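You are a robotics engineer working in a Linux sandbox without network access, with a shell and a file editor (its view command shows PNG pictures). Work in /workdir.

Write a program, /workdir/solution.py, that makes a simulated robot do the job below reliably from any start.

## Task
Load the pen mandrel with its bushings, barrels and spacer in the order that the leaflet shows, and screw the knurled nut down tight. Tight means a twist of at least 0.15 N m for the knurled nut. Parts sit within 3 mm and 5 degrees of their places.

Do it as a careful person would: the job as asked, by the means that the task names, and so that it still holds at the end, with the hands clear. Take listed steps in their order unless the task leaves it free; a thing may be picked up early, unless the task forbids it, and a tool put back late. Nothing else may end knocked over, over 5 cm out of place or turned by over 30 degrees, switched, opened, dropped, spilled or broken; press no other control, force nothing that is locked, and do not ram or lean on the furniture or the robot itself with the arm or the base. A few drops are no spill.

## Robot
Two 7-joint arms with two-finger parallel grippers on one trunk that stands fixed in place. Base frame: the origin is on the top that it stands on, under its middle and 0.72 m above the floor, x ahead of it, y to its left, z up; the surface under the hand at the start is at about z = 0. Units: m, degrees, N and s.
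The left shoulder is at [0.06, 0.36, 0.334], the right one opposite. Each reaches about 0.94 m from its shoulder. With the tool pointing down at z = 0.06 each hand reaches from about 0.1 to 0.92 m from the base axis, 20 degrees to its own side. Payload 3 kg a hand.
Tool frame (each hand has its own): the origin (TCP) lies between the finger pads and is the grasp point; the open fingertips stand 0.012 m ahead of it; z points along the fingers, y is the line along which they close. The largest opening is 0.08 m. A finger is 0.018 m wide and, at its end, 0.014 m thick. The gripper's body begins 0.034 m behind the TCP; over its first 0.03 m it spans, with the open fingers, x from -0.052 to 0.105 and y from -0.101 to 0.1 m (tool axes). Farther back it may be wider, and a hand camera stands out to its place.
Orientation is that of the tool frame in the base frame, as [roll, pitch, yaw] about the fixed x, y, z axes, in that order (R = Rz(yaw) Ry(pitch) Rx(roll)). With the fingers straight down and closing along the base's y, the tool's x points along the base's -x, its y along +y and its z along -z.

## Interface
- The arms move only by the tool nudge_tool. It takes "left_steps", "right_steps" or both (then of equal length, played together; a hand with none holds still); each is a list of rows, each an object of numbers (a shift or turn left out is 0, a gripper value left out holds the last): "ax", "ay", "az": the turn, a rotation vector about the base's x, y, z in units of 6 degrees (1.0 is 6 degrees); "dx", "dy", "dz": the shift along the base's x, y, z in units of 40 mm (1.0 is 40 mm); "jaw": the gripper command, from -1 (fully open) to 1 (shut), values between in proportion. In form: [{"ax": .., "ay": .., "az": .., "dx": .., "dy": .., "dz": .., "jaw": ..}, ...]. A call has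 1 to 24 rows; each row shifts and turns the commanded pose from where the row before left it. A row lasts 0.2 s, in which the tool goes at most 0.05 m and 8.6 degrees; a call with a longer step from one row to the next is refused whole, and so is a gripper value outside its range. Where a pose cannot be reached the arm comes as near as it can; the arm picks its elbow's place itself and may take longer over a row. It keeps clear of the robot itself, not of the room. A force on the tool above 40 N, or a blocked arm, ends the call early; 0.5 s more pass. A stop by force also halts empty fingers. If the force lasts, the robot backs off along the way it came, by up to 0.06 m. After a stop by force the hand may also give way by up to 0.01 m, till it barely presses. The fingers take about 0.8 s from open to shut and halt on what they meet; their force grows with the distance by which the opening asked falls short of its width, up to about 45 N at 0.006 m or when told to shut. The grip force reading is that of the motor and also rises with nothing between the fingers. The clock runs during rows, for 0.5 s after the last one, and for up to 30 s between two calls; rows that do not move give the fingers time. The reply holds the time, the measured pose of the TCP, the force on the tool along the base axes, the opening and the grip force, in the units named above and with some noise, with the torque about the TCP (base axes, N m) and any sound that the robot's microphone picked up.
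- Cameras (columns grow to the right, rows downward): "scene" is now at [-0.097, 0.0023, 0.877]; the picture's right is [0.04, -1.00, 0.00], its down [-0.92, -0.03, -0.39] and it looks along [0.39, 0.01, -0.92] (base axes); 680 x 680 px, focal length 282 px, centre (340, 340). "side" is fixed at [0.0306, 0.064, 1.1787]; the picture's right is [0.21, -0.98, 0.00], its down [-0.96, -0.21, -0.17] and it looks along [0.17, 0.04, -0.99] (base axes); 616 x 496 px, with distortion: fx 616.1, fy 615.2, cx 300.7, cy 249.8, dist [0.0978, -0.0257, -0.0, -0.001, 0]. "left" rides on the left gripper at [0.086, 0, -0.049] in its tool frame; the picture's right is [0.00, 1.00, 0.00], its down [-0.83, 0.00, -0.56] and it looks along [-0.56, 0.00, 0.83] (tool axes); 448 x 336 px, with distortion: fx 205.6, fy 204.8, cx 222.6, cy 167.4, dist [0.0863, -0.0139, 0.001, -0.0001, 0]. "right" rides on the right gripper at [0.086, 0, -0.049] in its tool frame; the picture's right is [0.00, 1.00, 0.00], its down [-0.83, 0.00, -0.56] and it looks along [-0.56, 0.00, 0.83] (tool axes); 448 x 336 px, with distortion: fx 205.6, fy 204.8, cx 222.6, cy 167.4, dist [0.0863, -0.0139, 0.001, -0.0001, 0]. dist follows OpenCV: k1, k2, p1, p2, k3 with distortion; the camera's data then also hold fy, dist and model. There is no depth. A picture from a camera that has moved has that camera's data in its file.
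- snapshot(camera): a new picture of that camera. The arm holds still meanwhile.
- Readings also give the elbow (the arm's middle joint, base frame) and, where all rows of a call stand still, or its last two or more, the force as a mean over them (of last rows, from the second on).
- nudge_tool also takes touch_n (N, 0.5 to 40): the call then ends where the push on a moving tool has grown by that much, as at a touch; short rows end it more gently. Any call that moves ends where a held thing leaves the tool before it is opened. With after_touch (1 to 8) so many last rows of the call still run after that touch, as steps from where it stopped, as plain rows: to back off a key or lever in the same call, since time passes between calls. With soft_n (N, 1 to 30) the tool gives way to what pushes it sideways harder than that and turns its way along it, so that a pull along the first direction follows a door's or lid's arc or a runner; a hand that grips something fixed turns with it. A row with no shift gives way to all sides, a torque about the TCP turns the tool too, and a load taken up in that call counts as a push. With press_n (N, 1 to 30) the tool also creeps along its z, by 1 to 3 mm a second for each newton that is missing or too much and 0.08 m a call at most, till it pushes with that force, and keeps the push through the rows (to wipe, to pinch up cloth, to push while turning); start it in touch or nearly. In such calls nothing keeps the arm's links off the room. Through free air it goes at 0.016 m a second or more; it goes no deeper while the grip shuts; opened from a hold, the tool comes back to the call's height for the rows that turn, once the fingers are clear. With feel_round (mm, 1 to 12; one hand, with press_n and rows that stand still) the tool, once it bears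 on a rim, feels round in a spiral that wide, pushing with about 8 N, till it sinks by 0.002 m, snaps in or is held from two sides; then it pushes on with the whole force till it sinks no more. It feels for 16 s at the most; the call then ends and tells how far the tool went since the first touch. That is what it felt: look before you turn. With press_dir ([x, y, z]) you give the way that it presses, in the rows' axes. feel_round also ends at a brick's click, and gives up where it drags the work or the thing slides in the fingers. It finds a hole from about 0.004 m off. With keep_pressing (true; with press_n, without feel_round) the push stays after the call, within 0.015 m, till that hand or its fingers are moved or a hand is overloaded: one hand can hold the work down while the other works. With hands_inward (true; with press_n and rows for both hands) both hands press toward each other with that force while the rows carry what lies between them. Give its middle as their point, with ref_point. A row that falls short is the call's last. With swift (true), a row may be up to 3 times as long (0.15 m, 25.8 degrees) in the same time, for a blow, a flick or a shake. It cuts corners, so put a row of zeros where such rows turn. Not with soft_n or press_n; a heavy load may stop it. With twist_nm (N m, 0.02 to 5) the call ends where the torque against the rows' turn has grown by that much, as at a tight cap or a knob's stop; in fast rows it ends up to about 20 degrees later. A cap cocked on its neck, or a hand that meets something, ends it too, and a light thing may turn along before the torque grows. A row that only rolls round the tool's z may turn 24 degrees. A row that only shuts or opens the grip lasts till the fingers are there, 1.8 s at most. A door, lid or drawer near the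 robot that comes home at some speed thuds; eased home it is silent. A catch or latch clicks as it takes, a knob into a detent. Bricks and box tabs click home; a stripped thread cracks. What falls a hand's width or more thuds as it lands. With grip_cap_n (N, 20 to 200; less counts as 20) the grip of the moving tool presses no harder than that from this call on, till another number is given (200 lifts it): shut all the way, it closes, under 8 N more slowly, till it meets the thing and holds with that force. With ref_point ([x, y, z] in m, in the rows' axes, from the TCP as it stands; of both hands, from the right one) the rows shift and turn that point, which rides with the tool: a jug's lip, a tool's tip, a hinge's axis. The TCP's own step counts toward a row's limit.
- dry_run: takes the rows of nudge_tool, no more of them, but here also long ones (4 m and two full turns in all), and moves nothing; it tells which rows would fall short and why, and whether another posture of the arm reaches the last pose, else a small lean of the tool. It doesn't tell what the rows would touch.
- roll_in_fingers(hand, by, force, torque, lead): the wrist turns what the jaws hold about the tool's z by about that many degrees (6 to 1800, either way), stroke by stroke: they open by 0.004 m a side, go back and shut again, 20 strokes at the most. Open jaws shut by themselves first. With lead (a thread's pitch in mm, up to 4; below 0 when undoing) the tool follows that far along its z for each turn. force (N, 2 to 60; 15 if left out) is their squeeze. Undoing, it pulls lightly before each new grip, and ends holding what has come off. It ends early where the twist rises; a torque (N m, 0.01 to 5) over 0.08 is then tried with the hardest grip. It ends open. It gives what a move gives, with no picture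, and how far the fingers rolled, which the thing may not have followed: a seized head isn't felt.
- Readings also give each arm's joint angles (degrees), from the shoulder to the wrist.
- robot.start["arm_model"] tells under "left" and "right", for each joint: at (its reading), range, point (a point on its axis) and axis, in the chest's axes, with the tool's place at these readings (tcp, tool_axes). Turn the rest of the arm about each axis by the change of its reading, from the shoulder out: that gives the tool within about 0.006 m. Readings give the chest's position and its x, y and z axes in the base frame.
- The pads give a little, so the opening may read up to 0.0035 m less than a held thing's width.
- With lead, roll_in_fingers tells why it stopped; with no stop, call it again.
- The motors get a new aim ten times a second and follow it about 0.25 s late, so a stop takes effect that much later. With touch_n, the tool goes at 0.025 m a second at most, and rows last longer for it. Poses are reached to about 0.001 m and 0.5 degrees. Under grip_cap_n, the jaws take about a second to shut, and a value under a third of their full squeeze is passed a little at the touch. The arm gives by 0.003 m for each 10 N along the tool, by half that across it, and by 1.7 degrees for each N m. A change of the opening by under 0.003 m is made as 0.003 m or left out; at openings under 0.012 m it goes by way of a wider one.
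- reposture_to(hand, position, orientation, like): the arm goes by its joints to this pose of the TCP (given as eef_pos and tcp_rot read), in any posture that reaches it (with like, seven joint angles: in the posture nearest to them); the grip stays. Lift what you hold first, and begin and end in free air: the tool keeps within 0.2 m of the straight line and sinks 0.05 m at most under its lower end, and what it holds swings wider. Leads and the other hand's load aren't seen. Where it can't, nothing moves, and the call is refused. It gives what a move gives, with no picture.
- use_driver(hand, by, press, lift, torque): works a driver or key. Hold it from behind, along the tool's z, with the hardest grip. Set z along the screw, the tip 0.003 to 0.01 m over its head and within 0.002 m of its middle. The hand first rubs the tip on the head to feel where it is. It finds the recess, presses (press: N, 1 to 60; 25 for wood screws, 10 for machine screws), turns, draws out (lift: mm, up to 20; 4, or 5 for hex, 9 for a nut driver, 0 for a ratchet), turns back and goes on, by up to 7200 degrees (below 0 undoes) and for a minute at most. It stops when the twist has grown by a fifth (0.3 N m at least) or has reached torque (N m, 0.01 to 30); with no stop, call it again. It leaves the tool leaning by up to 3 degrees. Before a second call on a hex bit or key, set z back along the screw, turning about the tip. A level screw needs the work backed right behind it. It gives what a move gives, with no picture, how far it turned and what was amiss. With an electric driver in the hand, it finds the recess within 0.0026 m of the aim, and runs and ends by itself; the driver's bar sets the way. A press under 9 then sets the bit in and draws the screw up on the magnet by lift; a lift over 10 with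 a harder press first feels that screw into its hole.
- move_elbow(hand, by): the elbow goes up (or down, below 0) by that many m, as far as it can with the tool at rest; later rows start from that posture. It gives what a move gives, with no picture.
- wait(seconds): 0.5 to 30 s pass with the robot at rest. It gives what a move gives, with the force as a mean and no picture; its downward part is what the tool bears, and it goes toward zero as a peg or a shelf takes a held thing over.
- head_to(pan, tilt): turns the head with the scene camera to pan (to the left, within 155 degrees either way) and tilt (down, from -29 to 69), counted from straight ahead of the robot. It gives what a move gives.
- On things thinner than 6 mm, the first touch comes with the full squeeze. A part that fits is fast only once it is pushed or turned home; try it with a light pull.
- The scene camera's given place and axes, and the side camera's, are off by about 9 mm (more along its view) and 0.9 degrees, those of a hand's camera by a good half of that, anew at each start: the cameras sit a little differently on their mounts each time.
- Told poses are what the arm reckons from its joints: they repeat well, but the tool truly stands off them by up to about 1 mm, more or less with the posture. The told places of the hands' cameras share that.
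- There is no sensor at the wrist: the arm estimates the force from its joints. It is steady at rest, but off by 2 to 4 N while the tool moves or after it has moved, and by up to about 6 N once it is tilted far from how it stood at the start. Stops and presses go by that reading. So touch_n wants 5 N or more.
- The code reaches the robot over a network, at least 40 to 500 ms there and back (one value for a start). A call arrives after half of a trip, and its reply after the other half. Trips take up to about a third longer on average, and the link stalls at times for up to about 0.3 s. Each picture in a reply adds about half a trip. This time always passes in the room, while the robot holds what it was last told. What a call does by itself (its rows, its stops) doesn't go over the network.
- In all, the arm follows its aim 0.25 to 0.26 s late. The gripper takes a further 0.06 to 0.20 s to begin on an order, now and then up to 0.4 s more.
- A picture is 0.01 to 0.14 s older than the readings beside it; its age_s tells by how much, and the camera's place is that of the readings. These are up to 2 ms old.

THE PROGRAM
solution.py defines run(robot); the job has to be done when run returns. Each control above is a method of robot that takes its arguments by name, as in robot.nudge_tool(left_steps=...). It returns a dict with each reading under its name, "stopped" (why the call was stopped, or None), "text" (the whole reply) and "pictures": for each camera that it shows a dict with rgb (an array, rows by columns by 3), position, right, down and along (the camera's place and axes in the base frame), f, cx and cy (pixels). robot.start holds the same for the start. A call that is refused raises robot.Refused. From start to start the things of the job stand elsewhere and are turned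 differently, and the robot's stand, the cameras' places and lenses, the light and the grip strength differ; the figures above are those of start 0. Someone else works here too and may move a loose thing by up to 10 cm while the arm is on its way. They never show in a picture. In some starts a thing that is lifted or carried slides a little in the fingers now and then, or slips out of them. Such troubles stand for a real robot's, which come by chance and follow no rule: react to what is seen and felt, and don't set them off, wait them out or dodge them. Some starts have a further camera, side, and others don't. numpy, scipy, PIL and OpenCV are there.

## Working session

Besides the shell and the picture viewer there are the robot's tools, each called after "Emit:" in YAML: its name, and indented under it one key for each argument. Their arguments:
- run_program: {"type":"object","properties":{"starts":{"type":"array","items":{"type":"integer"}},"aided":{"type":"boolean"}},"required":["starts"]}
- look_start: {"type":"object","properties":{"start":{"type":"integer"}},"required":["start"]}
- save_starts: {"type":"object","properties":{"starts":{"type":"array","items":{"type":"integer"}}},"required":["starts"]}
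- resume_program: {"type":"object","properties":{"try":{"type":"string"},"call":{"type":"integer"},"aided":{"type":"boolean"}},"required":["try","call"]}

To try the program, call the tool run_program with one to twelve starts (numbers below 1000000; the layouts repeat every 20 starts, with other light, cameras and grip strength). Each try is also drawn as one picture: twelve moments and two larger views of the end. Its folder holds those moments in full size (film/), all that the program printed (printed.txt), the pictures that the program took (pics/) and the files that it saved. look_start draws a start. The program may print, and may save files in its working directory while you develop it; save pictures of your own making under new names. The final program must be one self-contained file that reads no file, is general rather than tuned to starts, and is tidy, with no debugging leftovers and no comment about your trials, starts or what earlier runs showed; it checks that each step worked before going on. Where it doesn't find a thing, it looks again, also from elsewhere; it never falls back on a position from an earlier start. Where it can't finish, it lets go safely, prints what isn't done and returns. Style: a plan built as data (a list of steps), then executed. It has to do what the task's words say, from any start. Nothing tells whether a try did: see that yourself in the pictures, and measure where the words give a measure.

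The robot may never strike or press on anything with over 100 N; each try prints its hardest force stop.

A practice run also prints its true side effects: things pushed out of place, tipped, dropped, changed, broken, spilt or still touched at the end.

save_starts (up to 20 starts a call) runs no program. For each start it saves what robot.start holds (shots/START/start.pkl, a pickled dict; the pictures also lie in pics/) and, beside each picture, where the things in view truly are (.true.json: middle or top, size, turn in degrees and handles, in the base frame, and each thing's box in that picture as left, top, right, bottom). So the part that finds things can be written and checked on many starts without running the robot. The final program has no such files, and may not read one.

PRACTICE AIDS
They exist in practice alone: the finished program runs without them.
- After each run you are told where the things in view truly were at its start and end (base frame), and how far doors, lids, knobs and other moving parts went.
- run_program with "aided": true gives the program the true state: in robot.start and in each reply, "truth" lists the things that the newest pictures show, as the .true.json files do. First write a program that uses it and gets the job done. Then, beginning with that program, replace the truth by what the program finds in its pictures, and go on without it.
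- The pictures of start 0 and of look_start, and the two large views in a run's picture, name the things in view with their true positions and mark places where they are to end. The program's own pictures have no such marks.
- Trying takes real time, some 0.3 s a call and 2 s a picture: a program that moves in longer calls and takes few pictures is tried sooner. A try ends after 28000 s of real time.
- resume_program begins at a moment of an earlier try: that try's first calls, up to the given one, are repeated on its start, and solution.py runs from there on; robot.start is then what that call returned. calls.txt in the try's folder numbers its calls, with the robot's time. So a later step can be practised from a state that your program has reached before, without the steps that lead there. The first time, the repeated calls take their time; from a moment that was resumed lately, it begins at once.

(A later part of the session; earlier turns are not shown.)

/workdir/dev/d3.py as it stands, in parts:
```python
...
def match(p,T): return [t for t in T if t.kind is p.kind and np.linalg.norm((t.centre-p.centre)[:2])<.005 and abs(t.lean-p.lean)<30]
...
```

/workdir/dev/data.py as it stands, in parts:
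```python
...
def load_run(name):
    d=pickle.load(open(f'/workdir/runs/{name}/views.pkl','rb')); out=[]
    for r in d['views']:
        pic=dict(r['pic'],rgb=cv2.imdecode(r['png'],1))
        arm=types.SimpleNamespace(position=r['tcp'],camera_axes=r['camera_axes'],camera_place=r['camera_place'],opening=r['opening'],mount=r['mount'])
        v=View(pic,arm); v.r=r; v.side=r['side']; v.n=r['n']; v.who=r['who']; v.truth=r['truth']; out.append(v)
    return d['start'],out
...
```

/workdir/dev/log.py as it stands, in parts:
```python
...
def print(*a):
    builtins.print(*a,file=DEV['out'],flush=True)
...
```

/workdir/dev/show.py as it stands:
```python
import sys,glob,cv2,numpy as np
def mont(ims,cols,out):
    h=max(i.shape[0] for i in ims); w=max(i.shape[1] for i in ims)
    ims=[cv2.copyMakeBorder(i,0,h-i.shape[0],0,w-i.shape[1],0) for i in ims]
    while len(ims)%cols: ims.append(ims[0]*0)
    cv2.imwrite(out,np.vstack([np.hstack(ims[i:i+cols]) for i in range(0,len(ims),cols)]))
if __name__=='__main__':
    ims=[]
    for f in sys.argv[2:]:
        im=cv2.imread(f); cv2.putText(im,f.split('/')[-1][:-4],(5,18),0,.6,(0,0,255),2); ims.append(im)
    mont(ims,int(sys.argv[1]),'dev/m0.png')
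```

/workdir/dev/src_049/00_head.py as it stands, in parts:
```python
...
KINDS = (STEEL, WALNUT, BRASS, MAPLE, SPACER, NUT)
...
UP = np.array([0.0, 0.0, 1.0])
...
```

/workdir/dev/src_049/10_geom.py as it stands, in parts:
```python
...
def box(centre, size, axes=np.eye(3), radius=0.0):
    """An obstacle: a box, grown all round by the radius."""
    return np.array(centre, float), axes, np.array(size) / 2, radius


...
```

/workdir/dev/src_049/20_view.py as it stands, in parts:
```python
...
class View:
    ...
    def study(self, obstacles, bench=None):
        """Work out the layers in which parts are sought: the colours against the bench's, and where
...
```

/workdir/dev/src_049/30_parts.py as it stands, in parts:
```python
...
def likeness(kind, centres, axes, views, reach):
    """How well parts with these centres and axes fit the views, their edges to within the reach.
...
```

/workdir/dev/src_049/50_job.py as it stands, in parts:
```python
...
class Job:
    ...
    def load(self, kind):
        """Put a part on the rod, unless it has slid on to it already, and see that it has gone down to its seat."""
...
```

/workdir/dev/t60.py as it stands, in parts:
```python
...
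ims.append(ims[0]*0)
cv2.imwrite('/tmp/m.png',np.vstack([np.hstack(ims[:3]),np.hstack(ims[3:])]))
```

```bash
cd /workdir && F=1 python dev/sum.py 050_start205 96 120 f | cut -c1-190 | grep -v repo; echo; F=1 python dev/sum.py 050_start203 138 166 f | cut -c1-190 | grep -v repo
```

```text
   97 nudg r is_on_rod [197.6, 19.0, 254.6] [-179.8, 0.0, -92.2] F [-1.0, 0.0, 0.8] Tz 0.06 w 0.08 t 200.9
97 STEP load the long walnut barrel
97 right best_take 429 ([0.071, -0.075, 0.045, 0.768, 50.0], gap 15 merit -19) 0.5s
97 left best_take 429 ([0.071, -0.075, 0.045, -179.232, -40.0], gap 10 merit -35) 0.4s
   98 nudg r go [322.0, -71.9, 255.0] [179.8, -50.1, -179.1] F [-0.3, 0.2, 1.5] Tz 0.16 w 0.08 t 205.6
   99 nudg r pick [321.9, -71.8, 254.9] [179.9, -50.1, -179.1] F [-0.4, 0.1, 1.2] Tz 0.16 w 0.04 t 206.7
  101 nudg r pick touch_n=12 [187.5, -73.8, 142.9] [179.9, -50.1, 178.9] F [0.6, -0.3, 2.5] Tz 0.23 w 0.04 t 216.7
  103 nudg r pick touch_n=12 [122.6, -74.4, 87.6] [179.8, -50.1, 179.0] F [0.3, -1.5, 1.8] Tz 0.13 w 0.04 t 223.5
  105 nudg r pick touch_n=12 [70.1, -75.2, 44.8] [179.8, -50.1, 179.0] F [0.9, -0.9, 1.0] Tz 0.2 w 0.04 t 230.6
  106 nudg r pick [70.1, -75.3, 44.7] [179.9, -50.1, 179.0] F [0.8, -1.0, 1.1] Tz 0.2 w 0.021 t 231.8
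  107 nudg r pick [321.2, -72.2, 255.1] [179.9, -50.2, 178.9] F [-2.0, -0.1, 0.3] Tz 0.08 w 0.021 t 235.5
107 HELD [0.318, -0.071, 0.238] -92.0 1 off model mm [3.3 1.1 2.2]
107    SLID [-6.1397 -0.0153  5.1287]
107 right reach_for_rod 9 ([0.2, 0.099, 0.16, 1.725, 50.0], gap 32 merit -3) 0.1s
  109 nudg r go [244.1, 100.3, 254.8] [-179.8, -50.1, -178.4] F [1.8, -2.5, 0.6] Tz -0.13 w 0.021 t 238.6
109 HELD [0.241, 0.101, 0.237] -89.0 1 off model mm [ 8.8  0.8 -2.5]
  111 nudg r aim_at_rod touch_n=12 [200.6, 99.5, 244.7] [-179.8, -50.0, -178.4] F [-0.8, -0.1, 1.6] Tz 0.3 w 0.021 t 242.2
  112 nudg r aim_at_rod touch_n=12 [200.7, 99.3, 244.7] [-179.8, -50.0, -178.4] F [-0.5, -0.3, 1.6] Tz 0.35 w 0.021 t 244.6
  113 nudg r aim_at_rod touch_n=12 [200.6, 99.1, 245.1] [-179.8, -50.0, -178.4] F [0.1, -1.5, 0.9] Tz 0.2 w 0.021 t 246.9
  114 nudg r aim_at_rod touch_n=12 [200.4, 99.1, 244.5] [-179.8, -50.0, -178.4] F [0.0, 0.1, 2.5] Tz 0.19 w 0.021 t 249.3
  115 nudg r thread_on touch_n=10 [199.9, 98.9, 232.2] [-179.8, -50.0, -178.5] F [-0.6, 0.1, 3.2] Tz 0.25 w 0.021 t 251.9 row 10 TOUCH; the commanded pose now lies on the row's line, as far 
115 HELD [0.197, 0.1, 0.215] -88.0 1 off model mm [ 9.2  1.2 -3.1]
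  117 nudg r aim_at_rod touch_n=12 [202.1, 100.0, 244.9] [-179.8, -50.0, -178.4] F [-1.0, -0.4, 1.0] Tz 0.25 w 0.021 t 254.9
  118 nudg r aim_at_rod touch_n=12 [201.1, 98.8, 244.7] [-179.8, -50.0, -178.4] F [-0.9, -0.4, 0.9] Tz 0.25 w 0.021 t 257.3
  119 nudg r aim_at_rod touch_n=12 [201.6, 99.7, 244.1] [-179.8, -50.0, -178.4] F [-0.3, -0.7, 1.1] Tz 0.26 w 0.021 t 259.7
  120 nudg r aim_at_rod touch_n=12 [201.4, 99.2, 245.1] [-179.8, -50.0, -178.4] F [0.0, -0.6, 2.8] Tz 0.12 w 0.021 t 262.0

  138 nudg r is_on_rod [171.2, -74.9, 110.0] [179.9, 0.0, -111.4] F [-0.3, 1.2, -0.3] Tz 0.06 w 0.08 t 328.7
138    outline 0.26
  140 nudg r is_on_rod [170.7, -74.5, 254.4] [179.9, 0.1, -111.4] F [-0.3, 0.2, -0.8] Tz -0.04 w 0.08 t 330.8
140 STEP load the long walnut barrel
140 right best_take 429 ([0.119, -0.224, 0.045, 31.968, 50.0], gap 20 merit -10) 0.7s
  141 nudg r go [202.1, -172.0, 255.4] [-179.9, -50.2, -148.2] F [0.4, 0.6, 0.7] Tz 0.25 w 0.08 t 334.2
  143 nudg r pick [202.1, -171.9, 255.4] [-179.8, -50.1, -148.2] F [0.1, 0.4, 0.4] Tz 0.19 w 0.04 t 336.9
  145 nudg r pick touch_n=12 [158.4, -199.9, 142.5] [-179.5, -50.0, -150.5] F [-0.7, -0.5, 0.9] Tz 0.43 w 0.04 t 344.3
  147 nudg r pick touch_n=12 [137.1, -214.1, 88.0] [179.9, -49.9, -147.9] F [0.2, -0.7, 1.0] Tz 0.28 w 0.04 t 350.1
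  149 nudg r pick touch_n=12 [119.8, -224.0, 45.1] [179.9, -50.0, -147.9] F [0.4, 0.2, 0.9] Tz 0.59 w 0.04 t 355.9
  150 nudg r pick [119.9, -224.0, 45.2] [179.9, -49.9, -147.9] F [0.9, 0.3, 1.3] Tz 0.49 w 0.0209 t 357.0
  151 nudg r pick [202.8, -173.0, 255.5] [179.9, -50.0, -147.9] F [-1.0, -0.1, 0.3] Tz 0.21 w 0.0209 t 360.1
151 HELD [0.198, -0.175, 0.237] 33.0 0 off model mm [3.4 0.8 3.8]
151    SLID [-6.1254 -0.0056  5.1459]
151 right reach_for_rod 9 ([0.2, 0.0, 0.16, 1.832, 50.0], gap 99 merit -3) 0.1s
  153 nudg r go [244.1, 2.0, 255.3] [179.6, -50.0, -177.9] F [-1.1, -0.9, 0.7] Tz 0.17 w 0.0209 t 363.7
153 HELD [0.239, 0.002, 0.237] 2.0 0 off model mm [ 9.6  0.1 -1.6]
153    SLID [-6.1343 -0.0306  5.1351]
  155 nudg r aim_at_rod touch_n=12 [200.9, -0.2, 253.3] [179.6, -50.0, -177.9] F [-1.8, -1.1, 0.9] Tz 0.41 w 0.0209 t 367.8
  156 nudg r aim_at_rod touch_n=12 [200.7, -0.3, 253.0] [179.6, -50.0, -177.9] F [-1.0, -1.0, 0.5] Tz 0.3 w 0.0209 t 370.3
  157 nudg r aim_at_rod touch_n=12 [200.5, 0.5, 252.8] [179.6, -50.0, -178.0] F [-1.2, -0.9, -0.9] Tz 0.33 w 0.0209 t 372.8
  158 nudg r aim_at_rod touch_n=12 [199.7, -0.2, 253.5] [179.6, -50.0, -177.9] F [-2.9, -0.9, -0.1] Tz 0.19 w 0.0209 t 375.3
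  159 nudg r thread_on touch_n=10 [200.0, 0.2, 235.3] [179.6, -50.0, -177.9] F [-2.0, -0.6, -0.1] Tz 0.26 w 0.0209 t 378.2
  160 nudg r load touch_n=12 [199.9, 0.3, 231.7] [179.7, -50.1, -177.9] F [-1.5, -0.1, -0.4] Tz 0.19 w 0.0209 t 379.5 row 3 TOUCH; the commanded pose now lies on the row's line, as far along
  161 nudg r let_go [200.1, 0.3, 231.9] [179.6, -50.0, -177.9] F [-1.5, -0.1, -0.3] Tz 0.2 w 0.0339 t 380.6 heard: thud
  162 nudg r load [199.8, -0.2, 255.1] [179.7, -50.0, -178.0] F [-2.1, 0.2, -0.8] Tz -0.09 w 0.0339 t 381.7
162 right is_on_rod 27 ([0.171, -0.074, 0.124, 68.736, 0.0], gap 22 merit -5) 0.5s
  163 nudg r go [171.3, -74.7, 255.4] [-179.9, 0.2, -111.4] F [0.4, 0.5, -0.4] Tz 0.21 w 0.0339 t 385.6
  164 nudg r is_on_rod [171.3, -74.6, 255.3] [-179.9, 0.1, -111.5] F [0.4, 0.4, -0.3] Tz 0.24 w 0.08 t 386.8
  165 nudg r is_on_rod [171.2, -74.6, 124.7] [-179.9, 0.1, -111.5] F [0.2, 0.3, 0.3] Tz 0.17 w 0.08 t 388.5
165    outline 0.03
```

```bash
cd /workdir && cat > dev/t61.py <<'E'
from data import *
ims=[]
for name,lo,hi in (('050_start205',98,111),('050_start203',142,155),('050_start211',126,141)):
    st,V=load_run(name); row=[]
    for v in V:
        if lo<=v.n<=hi:
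            t=[x for x in v.truth if 'walnut' in x['name']]
            print(name,v.n,v.r['held'],v.tcp,t and (t[0]['centre'],t[0]['yaw'],t[0]['tilt']))
            im=v.rgb.astype(np.uint8)[60:,70:380,::-1].copy(); cv2.putText(im,str(v.n),(5,20),0,.6,(0,0,255),2); row.append(im)
    row=(row+[row[0]*0]*5)[:5]; ims.append(np.hstack(row))
cv2.imwrite('/tmp/m.png',np.vstack(ims))
E
cd dev && python t61.py
```

```text
050_start205 100 None [ 0.322 -0.072  0.255] ([0.071, -0.074, 0.027], -78.0, 0)
050_start205 102 None [ 0.188 -0.074  0.143] ([0.071, -0.074, 0.027], -78.0, 0)
050_start205 104 None [ 0.123 -0.074  0.088] ([0.071, -0.074, 0.027], -78.0, 0)
050_start205 108 long walnut barrel [ 0.321 -0.072  0.255] ([0.318, -0.071, 0.238], -92.0, 1)
050_start205 110 long walnut barrel [0.244 0.1   0.255] ([0.241, 0.101, 0.237], -89.0, 1)
050_start203 144 None [ 0.202 -0.172  0.255] ([0.12, -0.224, 0.027], 32.0, 0)
050_start203 146 None [ 0.158 -0.2    0.142] ([0.12, -0.224, 0.027], 32.0, 0)
050_start203 148 None [ 0.137 -0.214  0.088] ([0.12, -0.224, 0.027], 32.0, 0)
050_start203 152 long walnut barrel [ 0.203 -0.173  0.256] ([0.198, -0.175, 0.237], 33.0, 0)
050_start203 154 long walnut barrel [0.244 0.002 0.255] ([0.239, 0.002, 0.237], 2.0, 0)
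050_start211 129 None [ 0.188 -0.082  0.255] ([0.096, -0.125, 0.027], -138.0, 0)
050_start211 131 None [ 0.141 -0.103  0.143] ([0.096, -0.125, 0.027], -138.0, 0)
050_start211 133 None [ 0.118 -0.115  0.088] ([0.096, -0.125, 0.027], -138.0, 0)
050_start211 137 long walnut barrel [ 0.188 -0.082  0.255] ([0.181, -0.085, 0.236], -155.0, 0)
050_start211 140 long walnut barrel [0.298 0.151 0.256] ([0.291, 0.151, 0.237], -178.0, 0)
```

View /tmp/m.png

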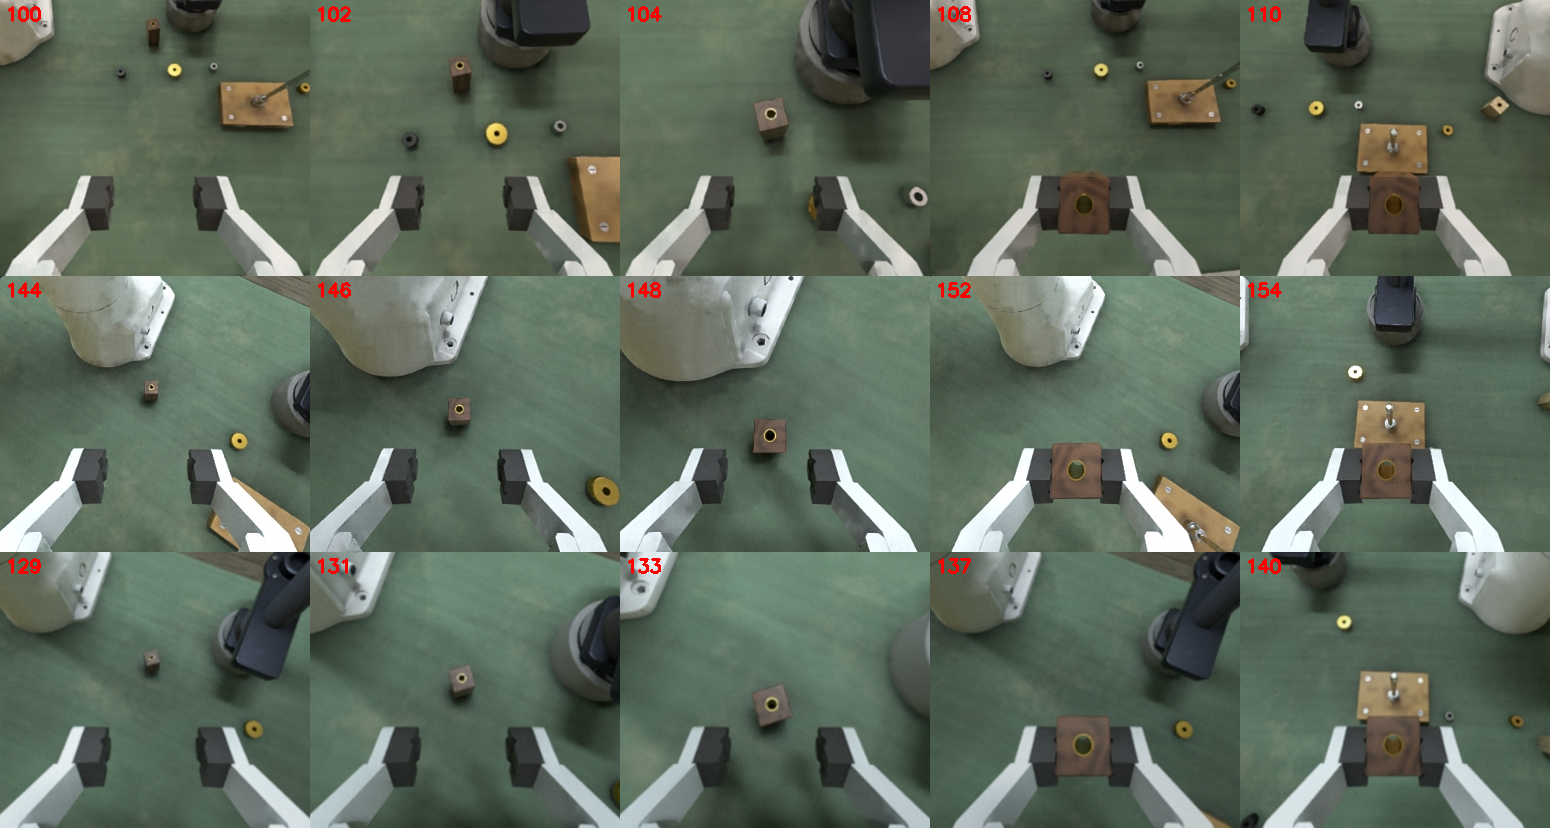

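```bash
cd /workdir && cat > dev/t62.py <<'E'
"""first HELD offset of each hold, by kind and tilt: down and outward (mm)"""
import re,glob,numpy as np,collections
R=collections.defaultdict(list)
for f in sorted(glob.glob('/workdir/runs/0[345]*/log.txt')):
    if int(f.split('/')[-2][:3])<37: continue
    fresh=False; kind=None; tilt=0
    for l in open(f):
        m=re.match(r' +(\d+) nudg \w (\w+) .*?\] \[([-\d.]+), ([-\d.]+), ([-\d.]+)\].* w ([\d.]+)',l)
        if m:
            tilt=-float(m.group(4)); w=float(m.group(6))
            if m.group(2)=='pick': fresh=True; ptilt=tilt
        if 'HELD' in l and fresh:
            fresh=False
            o=np.array([float(x) for x in re.findall(r'-?[\d.]+',l.split('mm')[1])]); lean=float(l.split(']')[1].split()[1])
            t=np.radians(tilt); down=-o[0]*np.sin(t)+o[2]*np.cos(t); out=o[0]*np.cos(t)+o[2]*np.sin(t)
            k='barrel' if .0195<w<.0218 else 'nut' if .022<w<.025 else 'small'
            if lean<10 or lean>170: R[k,int(round(tilt/10)*10)].append((down,out,o[1],lean%180 if lean<10 else 180-lean))
for k in sorted(R):
    a=np.array(R[k]); print(k,len(a),'down %.1f+-%.1f max %.1f'%(a[:,0].mean(),a[:,0].std(),a[:,0].max()),'out %.1f+-%.1f [%.1f %.1f]'%(a[:,1].mean(),a[:,1].std(),a[:,1].min(),a[:,1].max()),'side sd %.1f'%a[:,2].std(),'lean max',a[:,3].max())
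E
python dev/t62.py; F=1 python dev/sum.py 050_start203 408 446 f | cut -c1-150 | grep -v repo | head -60
```

```text
('barrel', -40) 1 down 0.5+-0.0 max 0.5 out -1.5+-0.0 [-1.5 -1.5] side sd 0.0 lean max 0.0
('barrel', -30) 10 down -0.1+-0.1 max 0.1 out -1.3+-2.1 [-4.7 1.7] side sd 0.3 lean max 1.0
('barrel', -20) 12 down -0.1+-0.5 max 0.6 out -0.5+-0.9 [-1.5 1.7] side sd 0.4 lean max 0.0
('barrel', -10) 9 down -0.2+-0.4 max 0.3 out 0.3+-0.6 [-0.9 1.2] side sd 0.5 lean max 1.0
('barrel', 0) 55 down -0.2+-0.4 max 0.7 out -0.1+-0.6 [-1.1 1.2] side sd 0.4 lean max 1.0
('barrel', 10) 13 down -0.3+-0.4 max 0.5 out 0.1+-0.7 [-1.6 1.1] side sd 0.2 lean max 1.0
('barrel', 20) 11 down 0.1+-0.4 max 0.8 out -0.0+-0.8 [-2.0 1.1] side sd 0.4 lean max 3.0
('barrel', 30) 14 down -0.1+-0.2 max 0.4 out 0.1+-0.4 [-0.5 0.6] side sd 0.4 lean max 0.0
('barrel', 40) 3 down -0.3+-0.0 max -0.3 out -0.1+-0.1 [-0.3 -0.0] side sd 0.2 lean max 0.0
('barrel', 50) 17 down -0.2+-0.4 max 0.6 out 1.6+-1.9 [-0.5 6.4] side sd 0.6 lean max 2.0
('barrel', 60) 2 down 0.2+-0.1 max 0.3 out 1.0+-0.7 [0.3 1.7] side sd 0.1 lean max 0.0
('nut', -30) 1 down 0.3+-0.0 max 0.3 out -1.8+-0.0 [-1.8 -1.8] side sd 0.0 lean max 0.0
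('nut', -20) 5 down 0.0+-0.1 max 0.2 out -0.5+-0.6 [-1.6 0.0] side sd 0.1 lean max 0.0
('nut', -10) 1 down -0.1+-0.0 max -0.1 out 0.4+-0.0 [0.4 0.4] side sd 0.0 lean max 0.0
('nut', 0) 65 down -0.1+-0.5 max 2.7 out -0.3+-0.7 [-2.3 1.7] side sd 0.4 lean max 1.0
('nut', 10) 2 down -0.2+-0.2 max -0.0 out -0.2+-0.2 [-0.4 0.0] side sd 0.4 lean max 0.0
('nut', 20) 2 down -0.3+-0.0 max -0.3 out 0.7+-0.1 [0.6 0.8] side sd 0.6 lean max 0.0
('nut', 30) 1 down -0.0+-0.0 max -0.0 out -1.5+-0.0 [-1.5 -1.5] side sd 0.0 lean max 0.0
('nut', 50) 2 down 2.3+-0.3 max 2.6 out 0.7+-0.9 [-0.1 1.6] side sd 0.2 lean max 8.0
('small', -30) 2 down -0.4+-0.2 max -0.2 out -0.6+-0.2 [-0.8 -0.3] side sd 0.0 lean max 0.0
('small', -20) 13 down 0.2+-0.2 max 0.5 out -0.1+-0.7 [-1.8 1.0] side sd 0.3 lean max 1.0
('small', -10) 43 down 0.1+-0.5 max 2.5 out -0.1+-0.7 [-1.6 1.1] side sd 0.5 lean max 1.0
('small', 0) 133 down 0.1+-0.4 max 1.9 out -0.2+-0.6 [-1.5 1.7] side sd 0.4 lean max 1.0
('small', 10) 44 down -0.0+-0.4 max 0.7 out -0.2+-0.6 [-1.2 1.3] side sd 0.4 lean max 3.0
('small', 20) 38 down 0.0+-0.3 max 0.5 out -0.2+-0.5 [-1.3 1.3] side sd 0.3 lean max 0.0
('small', 30) 17 down -0.1+-0.4 max 0.6 out -0.0+-0.5 [-1.2 1.0] side sd 0.4 lean max 0.0
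('small', 40) 7 down 0.3+-0.7 max 1.7 out -0.0+-0.6 [-1.4 0.4] side sd 0.6 lean max 1.0
('small', 50) 8 down 0.2+-1.1 max 3.0 out -0.3+-0.2 [-0.5 -0.0] side sd 0.3 lean max 7.0
  408 nudg r pick [255.9, 108.0, 254.7] [-179.9, 20.2, 67.4] F [0.7, -0.1, -0.4] Tz 0.0 w 0.0249 t 998.7
408 PARTS ['knurled [74, -69, 7] lean 180 s 1.42 ?'] missing []
  410 nudg r pick touch_n=12 [245.7, 84.7, 105.8] [-179.9, 20.2, 67.4] F [0.9, 0.3, 0.2] Tz 0.28 w 0.0249 t 1006.3
410 PARTS ['knurled [74, -69, 7] lean 180 s 1.42 ?'] missing []
  412 nudg r pick touch_n=12 [245.4, 75.9, 50.7] [-179.9, 20.2, 67.4] F [0.4, -0.4, 0.2] Tz 0.12 w 0.0249 t 1010.1
412 PARTS ['knurled [74, -69, 7] lean 180 s 1.42 ?'] missing []
  414 nudg r pick touch_n=12 [242.9, 70.4, 15.8] [-179.9, 20.2, 67.4] F [0.8, -0.3, 0.4] Tz 0.2 w 0.0249 t 1013.0
  415 nudg r pick [242.9, 70.4, 15.9] [-179.9, 20.2, 67.4] F [1.0, -0.1, 0.4] Tz 0.22 w 0.0122 t 1014.4
  416 nudg r pick [259.3, 109.4, 255.1] [-180.0, 20.0, 67.4] F [1.5, 0.9, -0.3] Tz 0.2 w 0.0122 t 1017.7
416 right reach_for_rod 49 ([0.201, -0.003, 0.16, 106.832, -20.0], gap 58 merit -2) 0.4s
  418 nudg r go [206.0, -19.1, 255.3] [180.0, 20.0, -72.9] F [-1.1, -0.8, -0.8] Tz -0.12 w 0.0122 t 1023.5
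  420 nudg r aim_at_rod touch_n=12 [201.3, -3.1, 207.9] [-180.0, 20.0, -73.4] F [-0.3, 0.0, 0.3] Tz 0.22 w 0.0122 t 1027.5
  421 nudg r thread_on touch_n=10 [202.0, -2.6, 203.4] [180.0, 20.0, -73.3] F [-0.8, 0.5, -0.5] Tz 0.2 w 0.0122 t 1029.3 row 6 TOUCH; the commanded po
  423 nudg r aim_at_rod touch_n=12 [200.2, -2.0, 208.4] [180.0, 20.0, -73.3] F [-1.1, 0.3, 0.8] Tz 0.22 w 0.0122 t 1032.3
  424 nudg r aim_at_rod touch_n=12 [201.1, -2.2, 208.1] [-180.0, 20.0, -73.4] F [-1.5, 0.8, -1.2] Tz 0.06 w 0.0122 t 1034.8
  425 nudg r aim_at_rod touch_n=12 [200.3, -1.3, 207.7] [-180.0, 20.0, -73.4] F [-0.4, 0.4, -0.4] Tz 0.1 w 0.0122 t 1037.3
  426 nudg r aim_at_rod touch_n=12 [201.6, -1.9, 207.9] [-180.0, 20.0, -73.4] F [-0.8, -0.1, -1.3] Tz -0.01 w 0.0116 t 1039.8
  427 nudg r thread_on touch_n=10 [201.8, -1.7, 203.2] [180.0, 20.0, -73.3] F [-1.1, 0.1, -0.3] Tz -0.09 w 0.0116 t 1041.7 row 6 TOUCH; the commanded 
  429 nudg r aim_at_rod touch_n=12 [199.5, -2.9, 208.0] [180.0, 20.0, -73.4] F [-0.7, 0.7, 0.0] Tz 0.17 w 0.0116 t 1044.7
  430 nudg r aim_at_rod touch_n=12 [200.5, -2.9, 208.5] [180.0, 20.0, -73.4] F [-0.6, 0.1, -0.8] Tz 0.16 w 0.0116 t 1047.2
  431 nudg r aim_at_rod touch_n=12 [199.1, -2.8, 207.6] [180.0, 20.0, -73.4] F [-0.1, 0.4, -0.5] Tz -0.01 w 0.0116 t 1049.7
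  432 nudg r aim_at_rod touch_n=12 [200.7, -2.9, 207.9] [180.0, 20.0, -73.4] F [-0.1, 0.7, -1.2] Tz 0.01 w 0.0116 t 1052.2
  433 nudg r thread_on touch_n=10 [200.3, -3.0, 203.0] [-180.0, 20.0, -73.3] F [-0.6, 0.9, -0.5] Tz 0.06 w 0.0116 t 1054.0 row 6 TOUCH; the commanded 
  435 nudg r aim_at_rod touch_n=12 [200.5, -3.8, 207.9] [180.0, 20.0, -73.4] F [-1.3, 0.4, -0.2] Tz 0.1 w 0.0116 t 1057.0
  436 nudg r thread_on touch_n=10 [201.6, -4.6, 195.4] [-179.9, 20.0, -73.4] F [2.7, -4.2, 0.3] Tz 0.15 w 0.0116 t 1059.6 row 10 TOUCH; the commanded 
  438 nudg r aim_at_rod touch_n=12 [200.2, -3.2, 208.5] [180.0, 20.0, -73.4] F [-0.2, 0.1, 0.8] Tz 0.16 w 0.0116 t 1062.9
  439 nudg r aim_at_rod touch_n=12 [201.8, -4.2, 206.9] [180.0, 20.0, -73.4] F [-1.0, 1.6, 0.6] Tz 0.11 w 0.0116 t 1065.4
  440 nudg r thread_on touch_n=10 [201.5, -4.7, 195.3] [-179.9, 20.1, -73.3] F [-1.0, -0.3, 0.4] Tz 0.11 w 0.0116 t 1068.1 row 10 TOUCH; the commanded
  442 nudg r aim_at_rod touch_n=12 [202.8, -2.6, 208.1] [-180.0, 20.0, -73.4] F [-1.2, 0.4, 0.3] Tz 0.05 w 0.0116 t 1071.4
  443 nudg r aim_at_rod touch_n=12 [203.0, -3.4, 208.0] [-180.0, 20.0, -73.4] F [-1.7, 0.0, -1.1] Tz 0.11 w 0.0116 t 1073.9
  444 nudg r aim_at_rod touch_n=12 [202.0, -3.7, 208.0] [-180.0, 20.0, -73.4] F [-1.2, 1.1, -0.4] Tz 0.07 w 0.0116 t 1076.4
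  445 nudg r aim_at_rod touch_n=12 [202.1, -2.8, 207.9] [-180.0, 20.0, -73.4] F [-0.9, 0.7, 0.0] Tz 0.16 w 0.0116 t 1078.9
  446 nudg r thread_on touch_n=10 [201.8, -4.0, 200.3] [-180.0, 20.0, -73.4] F [-0.2, -1.0, -0.3] Tz 0.23 w 0.0116 t 1081.0 row 7 TOUCH; the commanded
```

```bash
cd /workdir && nproc && cat > dev/t63.py <<'E'
"""score maps round the true place of held parts"""
from data import *
from multiprocessing import Pool
DOWN=np.arange(-10,10.1,1.0); OUT=np.arange(-8,8.1,0.5)
def one(name):
    try: st,V=load_run(name)
    except Exception: return []
    res=[]; bench={}; last=None
    for v in V:
        if not v.r['held']:
            if v.side not in bench or v.n%5==0:
                try: bench[v.side]=v.study([box([0,0,-1],[.01]*3)],bench.get(v.side)).bench
                except Exception: pass
            continue
        kind=[k for k in KINDS if k.name==v.r['held']][0]
        t=[x for x in v.truth if kind.name in x['name'] and np.linalg.norm(np.array(x['centre'])-v.tcp)<.05]
        if not t or t[0]['tilt']>2 or v.opening<.01: continue
        key=tuple(np.round(v.tcp*100))
        if key==last: continue
        last=key
        v.study([],bench[v.side]); c=np.array(t[0]['centre']); y=v.tool[:,1]
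        c=c-y*((c-v.tcp)@y); out=np.cross(y,UP); out/=np.linalg.norm(out)
        if out@v.tool[:,0]<0: out=-out
        axes=np.array([np.cross(y,UP),y*[1,1,0],UP]).T; axes/=np.linalg.norm(axes,axis=0)
        D,O=np.meshgrid(DOWN,OUT,indexing='ij'); C=c-np.outer(D.ravel(),UP)*1e-3+np.outer(O.ravel(),out)*1e-3
        s=likeness(kind,C,np.tile(axes,(len(C),1,1)),[v],0.0007).reshape(D.shape)
        res.append(dict(name=name,n=v.n,kind=kind.name,tilt=np.degrees(np.arctan2(v.tool[2,0],-v.tool[2,2])),s=s))
    return res
if __name__=='__main__':
    names=[f.split('/')[-2] for f in sorted(glob.glob('/workdir/runs/0[345]*/views.pkl')) if int(f.split('/')[-2][:3])>=37]
    with Pool(4) as p: R=sum(p.map(one,names),[])
    pickle.dump(R,open('/workdir/dev/holdmaps.pkl','wb')); print(len(R))
E
cd dev && time OMP_NUM_THREADS=1 python t63.py && cat > t64.py <<'E'
import pickle,numpy as np,collections
DOWN=np.arange(-10,10.1,1.0); OUT=np.arange(-8,8.1,0.5)
R=pickle.load(open('holdmaps.pkl','rb')); G=collections.defaultdict(list)
for r in R:
    i,j=np.unravel_index(r['s'].argmax(),r['s'].shape); t=r['tilt']
    G[r['kind'][:11],'neg' if t<-15 else 'mid' if t<15 else 'pos' if t<35 else 'high'].append((DOWN[i],OUT[j],r['s'].max(),r['s'][9:12,14:19].max()))
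for k in sorted(G):
    a=np.array(G[k]); print(k,len(a),'down %.1f+-%.1f out %.1f+-%.1f |out|>1.5: %d; best %.2f near truth %.2f; worst gap %.2f'%(a[:,0].mean(),a[:,0].std(),a[:,1].mean(),a[:,1].std(),(abs(a[:,1])>1.5).sum(),a[:,2].mean(),a[:,3].mean(),(a[:,2]-a[:,3]).max()))
E
python t64.py
```

```text
2
1085
('brass bushi', 'high') 8 down 3.5+-3.2 out -1.1+-1.2 |out|>1.5: 3; best 1.09 near truth 1.03; worst gap 0.14
('brass bushi', 'mid') 97 down 1.8+-1.0 out -3.7+-1.1 |out|>1.5: 94; best 1.50 near truth 1.43; worst gap 0.45
('brass bushi', 'neg') 5 down 0.0+-0.0 out -1.0+-1.4 |out|>1.5: 2; best 1.43 near truth 1.39; worst gap 0.17
('brass bushi', 'pos') 29 down 4.6+-1.6 out -3.8+-1.3 |out|>1.5: 26; best 1.09 near truth 1.01; worst gap 0.20
('knurled nut', 'mid') 159 down 1.8+-1.1 out -3.5+-1.5 |out|>1.5: 141; best 1.52 near truth 1.42; worst gap 0.43
('knurled nut', 'neg') 6 down -2.5+-3.0 out 2.0+-6.2 |out|>1.5: 6; best 1.22 near truth 1.09; worst gap 0.29
('knurled nut', 'pos') 2 down 2.5+-0.5 out -2.8+-0.2 |out|>1.5: 2; best 1.54 near truth 1.46; worst gap 0.10
('long walnut', 'high') 31 down 0.1+-1.9 out -0.2+-0.8 |out|>1.5: 1; best 1.30 near truth 1.29; worst gap 0.18
('long walnut', 'mid') 89 down 0.6+-0.7 out -1.4+-0.8 |out|>1.5: 33; best 1.13 near truth 1.11; worst gap 0.13
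('long walnut', 'neg') 4 down -0.2+-0.4 out -1.6+-0.9 |out|>1.5: 2; best 1.23 near truth 1.17; worst gap 0.11
('long walnut', 'pos') 21 down 1.5+-0.8 out -1.0+-0.6 |out|>1.5: 3; best 1.20 near truth 1.19; worst gap 0.06
('short maple', 'high') 11 down -0.2+-0.6 out -0.2+-0.5 |out|>1.5: 0; best 1.46 near truth 1.46; worst gap 0.00
('short maple', 'mid') 61 down 0.1+-0.7 out -0.7+-0.8 |out|>1.5: 7; best 1.02 near truth 1.01; worst gap 0.09
('short maple', 'neg') 53 down -0.2+-0.8 out 0.3+-1.5 |out|>1.5: 10; best 0.89 near truth 0.88; worst gap 0.11
('short maple', 'pos') 26 down 0.3+-0.7 out -0.3+-0.6 |out|>1.5: 0; best 1.05 near truth 1.05; worst gap 0.04
('spacer', 'high') 10 down 1.6+-1.4 out -0.2+-0.2 |out|>1.5: 0; best 0.63 near truth 0.62; worst gap 0.03
('spacer', 'mid') 102 down 2.3+-1.4 out -4.0+-1.3 |out|>1.5: 100; best 1.28 near truth 1.19; worst gap 0.20
('spacer', 'neg') 9 down 0.8+-0.6 out -4.5+-1.2 |out|>1.5: 9; best 1.18 near truth 1.11; worst gap 0.18
('spacer', 'pos') 27 down 3.6+-1.6 out -2.3+-1.1 |out|>1.5: 20; best 1.01 near truth 0.96; worst gap 0.11
('steel bushi', 'high') 6 down 4.2+-3.1 out -1.0+-0.9 |out|>1.5: 1; best 0.70 near truth 0.68; worst gap 0.11
('steel bushi', 'mid') 252 down 1.7+-1.5 out -3.3+-1.9 |out|>1.5: 218; best 1.05 near truth 1.01; worst gap 0.12
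('steel bushi', 'neg') 19 down -0.2+-0.6 out -0.4+-3.1 |out|>1.5: 9; best 0.87 near truth 0.83; worst gap 0.23
('steel bushi', 'pos') 58 down 2.9+-3.3 out -2.7+-2.4 |out|>1.5: 37; best 0.69 near truth 0.65; worst gap 0.20
real	0m41.679s
user	1m12.122s
sys	0m7.390s
```

```bash
cd /workdir/dev && cat > t65.py <<'E'
import pickle,numpy as np,collections
R=pickle.load(open('holdmaps.pkl','rb')); rng=np.random.default_rng(0)
def est(s,slide,shift,k,m,span,gain):
    # the model lies at truth - (slide, shift)
    d=np.arange(9); o=np.arange(-span,span+.1,.5)
    I=(10-slide+d); J=np.round(16+2*(-shift+o)).astype(int); ok=(J>=0)&(J<33); o=o[ok]; J=J[ok]
    S=s[np.ix_(I,J)]-m*1e-3*d[:,None]-k*1e-3*np.abs(o)
    stay=S[:2,np.abs(o)<.6].max()
    i,j=np.unravel_index(S.argmax(),S.shape)
    return (d[i]-slide,o[j]-shift) if S.max()>stay+gain else (-slide,-shift)
for grp,sel in (('barrel',lambda r:r['kind'][:4] in('long','shor')),):
  for tl,ts in (('neg',lambda t:t<-15),('mid',lambda t:-15<=t<15),('pos',lambda t:15<=t<35),('high',lambda t:t>=35)):
    Q=[r for r in R if sel(r) and ts(r['tilt'])]; print(grp,tl,len(Q))
    for k,m,span,gain in ((0,15,0,.1),(15,15,7,.1),(30,15,7,.1),(30,15,7,.05),(50,15,7,.05)):
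        row=[]
        for slide,shift in ((0,0),(0,1),(0,-1),(2,0),(4,0),(0,2.5),(0,5),(0,-2.5),(0,-5),(3,4)):
            e=np.array([est(r['s'],slide,shift,k,m,span,gain) for r in Q]); row.append('%.1f/%.1f/%2d%%'%(np.abs(e[:,0]).mean(),np.abs(e[:,1]).mean(),100*(np.abs(e[:,1])>1.6).mean()))
        print('  ',k,m,span,gain,' '.join(row))
E
python t65.py
```

```text
barrel neg 57
   0 15 0 0.1 0.0/0.0/ 0% 0.0/1.0/ 0% 0.0/1.0/ 0% 0.9/0.0/ 0% 0.5/0.0/ 0% 0.0/2.5/100% 0.1/5.0/100% 0.0/2.5/100% 0.0/5.0/100% 0.6/4.0/100%
   15 15 7 0.1 0.0/0.2/ 7% 0.0/1.1/ 3% 0.0/1.3/15% 0.8/0.6/ 5% 0.5/0.8/ 8% 0.1/2.0/73% 0.1/1.7/29% 0.0/1.9/59% 0.1/1.7/33% 0.4/1.0/15%
   30 15 7 0.1 0.0/0.2/ 7% 0.0/1.0/ 1% 0.0/1.2/ 8% 0.8/0.4/ 3% 0.5/0.6/ 5% 0.0/2.1/82% 0.1/2.2/42% 0.0/2.0/71% 0.0/2.6/50% 0.4/1.3/24%
   30 15 7 0.05 0.0/0.3/ 7% 0.0/1.1/ 3% 0.1/1.2/14% 0.7/0.4/ 5% 0.4/0.6/ 5% 0.0/1.8/68% 0.2/1.7/38% 0.1/1.7/50% 0.1/1.8/33% 0.4/1.2/22%
   50 15 7 0.05 0.0/0.2/ 7% 0.0/1.1/ 3% 0.0/1.1/ 7% 0.8/0.3/ 3% 0.4/0.4/ 3% 0.0/2.0/71% 0.2/2.5/52% 0.0/1.9/61% 0.0/2.9/61% 0.4/1.6/38%
barrel mid 150
   0 15 0 0.1 0.2/0.0/ 0% 0.0/1.0/ 0% 0.5/1.0/ 0% 0.8/0.0/ 0% 0.4/0.0/ 0% 0.5/2.5/100% 2.0/5.0/100% 1.2/2.5/100% 3.1/5.0/100% 1.8/4.0/100%
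   15 15 7 0.1 0.0/0.5/16% 0.0/1.1/ 7% 0.1/1.2/20% 1.0/0.6/ 7% 0.5/0.8/12% 0.3/2.0/72% 0.6/1.6/44% 0.3/1.1/24% 0.3/1.0/24% 0.6/1.4/36%
   30 15 7 0.1 0.0/0.4/15% 0.0/1.1/ 6% 0.1/1.2/17% 1.0/0.4/ 4% 0.5/0.7/ 7% 0.3/2.2/83% 0.7/1.9/57% 0.2/1.0/21% 0.2/0.9/19% 0.8/1.7/52%
   30 15 7 0.05 0.0/0.5/16% 0.0/1.1/10% 0.1/1.1/18% 0.8/0.5/ 6% 0.5/0.7/ 7% 0.3/2.0/69% 0.7/1.9/57% 0.2/1.0/20% 0.2/0.9/19% 0.8/1.7/52%
   50 15 7 0.05 0.0/0.5/14% 0.0/1.1/ 9% 0.1/1.0/14% 0.7/0.4/ 0% 0.5/0.5/ 1% 0.4/2.2/77% 0.9/2.3/70% 0.1/0.9/16% 0.1/0.8/15% 0.9/2.1/68%
barrel pos 47
   0 15 0 0.1 0.0/0.0/ 0% 0.5/1.0/ 0% 0.0/1.0/ 0% 1.2/0.0/ 0% 0.6/0.0/ 0% 2.9/2.5/100% 6.2/5.0/100% 0.2/2.5/100% 2.0/5.0/100% 4.5/4.0/100%
   15 15 7 0.1 0.0/0.0/ 0% 0.1/0.9/ 0% 0.2/0.9/ 2% 1.5/0.2/ 0% 0.8/0.6/ 2% 0.8/1.0/21% 0.8/0.8/ 6% 0.5/0.6/ 4% 0.5/0.6/ 2% 1.0/0.8/ 6%
   30 15 7 0.1 0.0/0.0/ 0% 0.1/0.9/ 0% 0.1/0.8/ 0% 1.4/0.2/ 0% 0.7/0.4/ 0% 1.0/1.2/27% 1.1/0.9/ 8% 0.2/0.6/ 2% 0.3/0.6/ 0% 1.1/0.9/ 8%
   30 15 7 0.05 0.0/0.0/ 0% 0.2/0.9/ 0% 0.1/0.7/ 0% 1.3/0.3/ 0% 0.7/0.4/ 0% 1.1/1.1/17% 1.1/0.9/ 8% 0.2/0.6/ 2% 0.3/0.6/ 0% 1.1/0.9/ 8%
   50 15 7 0.05 0.0/0.0/ 0% 0.3/1.0/ 0% 0.1/0.7/ 0% 1.3/0.2/ 0% 0.7/0.3/ 0% 1.4/1.3/25% 1.6/1.4/25% 0.1/0.5/ 2% 0.1/0.5/ 0% 1.6/1.3/23%
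barrel high 42
   0 15 0 0.1 0.2/0.0/ 0% 2.4/1.0/ 0% 0.0/1.0/ 0% 2.0/0.0/ 0% 2.6/0.0/ 0% 5.5/2.5/100% 5.6/5.0/100% 0.0/2.5/100% 1.0/5.0/100% 4.1/4.0/100%
   15 15 7 0.1 0.0/0.1/ 0% 0.1/0.8/ 0% 0.3/0.7/ 0% 1.9/0.1/ 0% 2.8/0.3/ 0% 0.5/0.6/ 0% 0.5/0.6/ 0% 0.4/0.6/ 0% 0.4/0.6/ 0% 0.7/0.5/ 0%
   30 15 7 0.1 0.0/0.1/ 0% 0.1/0.8/ 0% 0.3/0.7/ 0% 1.9/0.1/ 0% 2.7/0.2/ 0% 0.5/0.5/ 0% 0.5/0.5/ 0% 0.3/0.5/ 0% 0.3/0.5/ 0% 0.8/0.5/ 0%
   30 15 7 0.05 0.1/0.1/ 0% 0.1/0.7/ 0% 0.3/0.7/ 0% 1.8/0.1/ 0% 1.5/0.3/ 0% 0.5/0.5/ 0% 0.5/0.5/ 0% 0.3/0.5/ 0% 0.3/0.5/ 0% 0.8/0.5/ 0%
   50 15 7 0.05 0.0/0.1/ 0% 0.2/0.7/ 0% 0.2/0.6/ 0% 1.8/0.1/ 0% 1.5/0.2/ 0% 0.5/0.6/ 0% 0.5/0.6/ 0% 0.3/0.5/ 0% 0.3/0.5/ 0% 0.8/0.5/ 0%
```

```bash
cd /workdir/dev && cat > t65.py <<'E'
import pickle,numpy as np,collections
R=pickle.load(open('holdmaps.pkl','rb'))
def est(s,tilt,slide,shift,k,m,span,gain):
    d=np.arange(9); o=np.unique(np.round(np.linspace(-0.2,1,13)*span*np.sin(np.radians(tilt))*2)/2)
    I=(10-slide+d); J=np.round(16+2*(-shift+o)).astype(int); ok=(J>=0)&(J<33); o=o[ok]; J=J[ok]
    S=s[np.ix_(I,J)]-m*1e-3*d[:,None]-k*1e-3*np.abs(o)
    stay=S[:2,np.abs(o)<.6].max()
    i,j=np.unravel_index(S.argmax(),S.shape)
    return (d[i]-slide,o[j]-shift) if S.max()>stay+gain else (-slide,-shift)
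for grp,sel in (('barrel',lambda r:r['kind'][:4] in('long','shor')),):
  for tl,ts in (('-30',lambda t:t<-25),('-20',lambda t:-25<=t<-15),('mid',lambda t:-15<=t<15),('pos',lambda t:15<=t<35),('high',lambda t:t>=35)):
    Q=[r for r in R if sel(r) and ts(r['tilt'])]; print(grp,tl,len(Q))
    for k,m,span,gain in ((0,15,0,.1),(0,15,9,.1),(15,15,9,.1),(15,15,9,.06)):
        row=[]
        for slide,shift in ((0,0),(0,1),(0,-1),(2,0),(4,0),(0,2.5),(0,4.5),(3,4)):
            e=np.array([est(r['s'],r['tilt'],slide,shift*(1 if r['tilt']>0 else -1),k,m,span,gain) for r in Q]); row.append('%.1f/%.1f/%2d%%'%(np.abs(e[:,0]).mean(),np.abs(e[:,1]).mean(),100*(np.abs(e[:,1])>1.6).mean()))
        print('  ',k,m,span,gain,' '.join(row))
E
python t65.py; cd ..; python - <<'E'
import cv2,numpy as np,json
ims=[]
for n in (120,123,125,130,132,139,146,152,157,163,206,259):
    im=cv2.imread(f'runs/049_start201/pics/{n}_right.png')[60:,70:380].copy(); j=json.load(open(f'runs/049_start201/pics/{n}_right.json')); print(n,j['position'],j['along'])
    cv2.putText(im,str(n),(5,20),0,.6,(0,0,255),2); ims.append(im)
cv2.imwrite('/tmp/m.png',np.vstack([np.hstack(ims[:6]),np.hstack(ims[6:])]))
E
```

```text
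barrel -30 30
   0 15 0 0.1 0.0/0.0/ 0% 0.0/1.0/ 0% 0.0/1.0/ 0% 0.6/0.0/ 0% 0.3/0.0/ 0% 0.0/2.5/100% 0.0/4.5/100% 1.7/4.0/100%
   0 15 9 0.1 0.0/0.2/ 6% 0.0/1.2/13% 0.0/1.0/ 0% 0.4/0.8/10% 0.2/0.9/10% 0.0/1.7/53% 0.1/1.1/23% 0.4/1.0/16%
   15 15 9 0.1 0.0/0.1/ 6% 0.0/1.2/13% 0.0/1.0/ 0% 0.5/0.5/ 6% 0.2/0.6/10% 0.0/1.8/63% 0.0/1.3/26% 0.4/1.2/23%
   15 15 9 0.06 0.0/0.1/ 6% 0.0/1.1/13% 0.0/1.0/ 0% 0.4/0.6/10% 0.2/0.6/10% 0.0/1.6/53% 0.0/1.3/26% 0.4/1.2/23%
barrel -20 27
   0 15 0 0.1 0.0/0.0/ 0% 0.0/1.0/ 0% 0.0/1.0/ 0% 1.1/0.0/ 0% 0.7/0.0/ 0% 0.0/2.5/100% 0.0/4.5/100% 2.0/4.0/100%
   0 15 9 0.1 0.0/0.4/11% 0.1/1.3/22% 0.0/1.1/ 7% 1.1/0.4/ 3% 0.7/0.6/ 3% 0.1/1.1/33% 0.1/2.9/48% 1.0/2.0/40%
   15 15 9 0.1 0.0/0.3/ 7% 0.1/1.2/ 7% 0.0/1.1/ 7% 1.1/0.4/ 0% 0.7/0.6/ 0% 0.1/1.6/55% 0.1/3.3/59% 1.4/2.5/51%
   15 15 9 0.06 0.1/0.6/14% 0.1/1.2/11% 0.0/1.2/11% 1.1/0.4/ 0% 0.6/0.6/ 0% 0.1/1.2/33% 0.1/2.9/48% 1.0/2.2/44%
barrel mid 150
   0 15 0 0.1 0.2/0.0/ 0% 0.4/1.0/ 0% 0.1/1.0/ 0% 0.8/0.0/ 0% 0.4/0.0/ 0% 1.1/2.5/100% 2.4/4.5/100% 2.3/4.0/100%
   0 15 9 0.1 0.1/0.1/ 0% 0.3/0.9/ 0% 0.1/1.0/ 2% 0.8/0.1/ 0% 0.4/0.2/ 0% 0.9/2.2/80% 2.1/4.1/100% 2.1/3.6/100%
   15 15 9 0.1 0.1/0.1/ 0% 0.2/0.9/ 0% 0.1/1.0/ 2% 0.8/0.1/ 0% 0.4/0.2/ 0% 0.9/2.2/82% 2.1/4.1/100% 2.1/3.6/100%
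   15 15 9 0.06 0.2/0.1/ 0% 0.2/0.9/ 0% 0.1/1.1/ 3% 0.7/0.1/ 0% 0.4/0.2/ 0% 0.9/2.2/82% 2.2/4.1/100% 2.1/3.6/100%
barrel pos 47
   0 15 0 0.1 0.0/0.0/ 0% 0.5/1.0/ 0% 0.0/1.0/ 0% 1.2/0.0/ 0% 0.6/0.0/ 0% 2.9/2.5/100% 5.5/4.5/100% 4.5/4.0/100%
   0 15 9 0.1 0.0/0.0/ 0% 0.1/0.9/ 0% 0.0/0.7/ 0% 1.5/0.2/ 0% 0.9/0.5/ 0% 0.6/0.8/14% 1.1/1.0/14% 1.0/0.8/ 2%
   15 15 9 0.1 0.0/0.0/ 0% 0.1/0.9/ 0% 0.0/0.7/ 0% 1.5/0.2/ 0% 0.8/0.4/ 0% 0.8/1.0/21% 1.4/1.2/21% 1.1/1.0/ 6%
   15 15 9 0.06 0.0/0.0/ 0% 0.1/0.9/ 0% 0.0/0.7/ 0% 1.4/0.3/ 0% 0.7/0.4/ 0% 0.8/0.9/14% 1.4/1.2/21% 1.1/1.0/ 6%
barrel high 42
   0 15 0 0.1 0.2/0.0/ 0% 2.4/1.0/ 0% 0.0/1.0/ 0% 2.0/0.0/ 0% 2.6/0.0/ 0% 5.5/2.5/100% 6.5/4.5/100% 4.1/4.0/100%
   0 15 9 0.1 0.1/0.1/ 0% 0.0/0.9/ 0% 0.2/0.6/ 0% 1.9/0.1/ 0% 2.8/0.3/ 0% 0.7/0.7/ 4% 0.7/0.7/ 2% 1.0/0.6/ 2%
   15 15 9 0.1 0.1/0.1/ 0% 0.1/0.9/ 0% 0.2/0.6/ 0% 1.9/0.1/ 0% 2.8/0.2/ 0% 0.8/0.7/ 4% 0.7/0.7/ 2% 1.0/0.6/ 2%
   15 15 9 0.06 0.1/0.1/ 0% 0.1/0.9/ 0% 0.2/0.6/ 0% 1.8/0.1/ 0% 1.7/0.3/ 0% 0.8/0.7/ 4% 0.7/0.7/ 2% 1.0/0.6/ 2%
120 [0.2585, -0.1857, 0.3407] [0.0704, -0.0235, -0.9972]
123 [0.2286, -0.1774, 0.2289] [0.0707, -0.0235, -0.9972]
125 [0.2151, -0.1719, 0.1734] [0.0703, -0.0235, -0.9972]
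130 [0.258, -0.186, 0.3405] [0.0706, -0.0233, -0.9972]
132 [0.2014, -0.0245, 0.3402] [-0.0047, 0.0728, -0.9973]
139 [0.2033, -0.0496, 0.3196] [-0.005, 0.0728, -0.9973]
146 [0.2031, -0.0483, 0.32] [-0.0051, 0.0727, -0.9973]
152 [0.2018, -0.049, 0.3197] [-0.0046, 0.073, -0.9973]
157 [0.2018, -0.0503, 0.3198] [-0.0044, 0.0728, -0.9973]
163 [0.2025, -0.0518, 0.3197] [-0.0049, 0.0728, -0.9974]
206 [0.2001, -0.0516, 0.3197] [-0.0047, 0.0725, -0.9974]
259 [0.3014, -0.0992, 0.1977] [0.0734, -0.0034, -0.9973]
```

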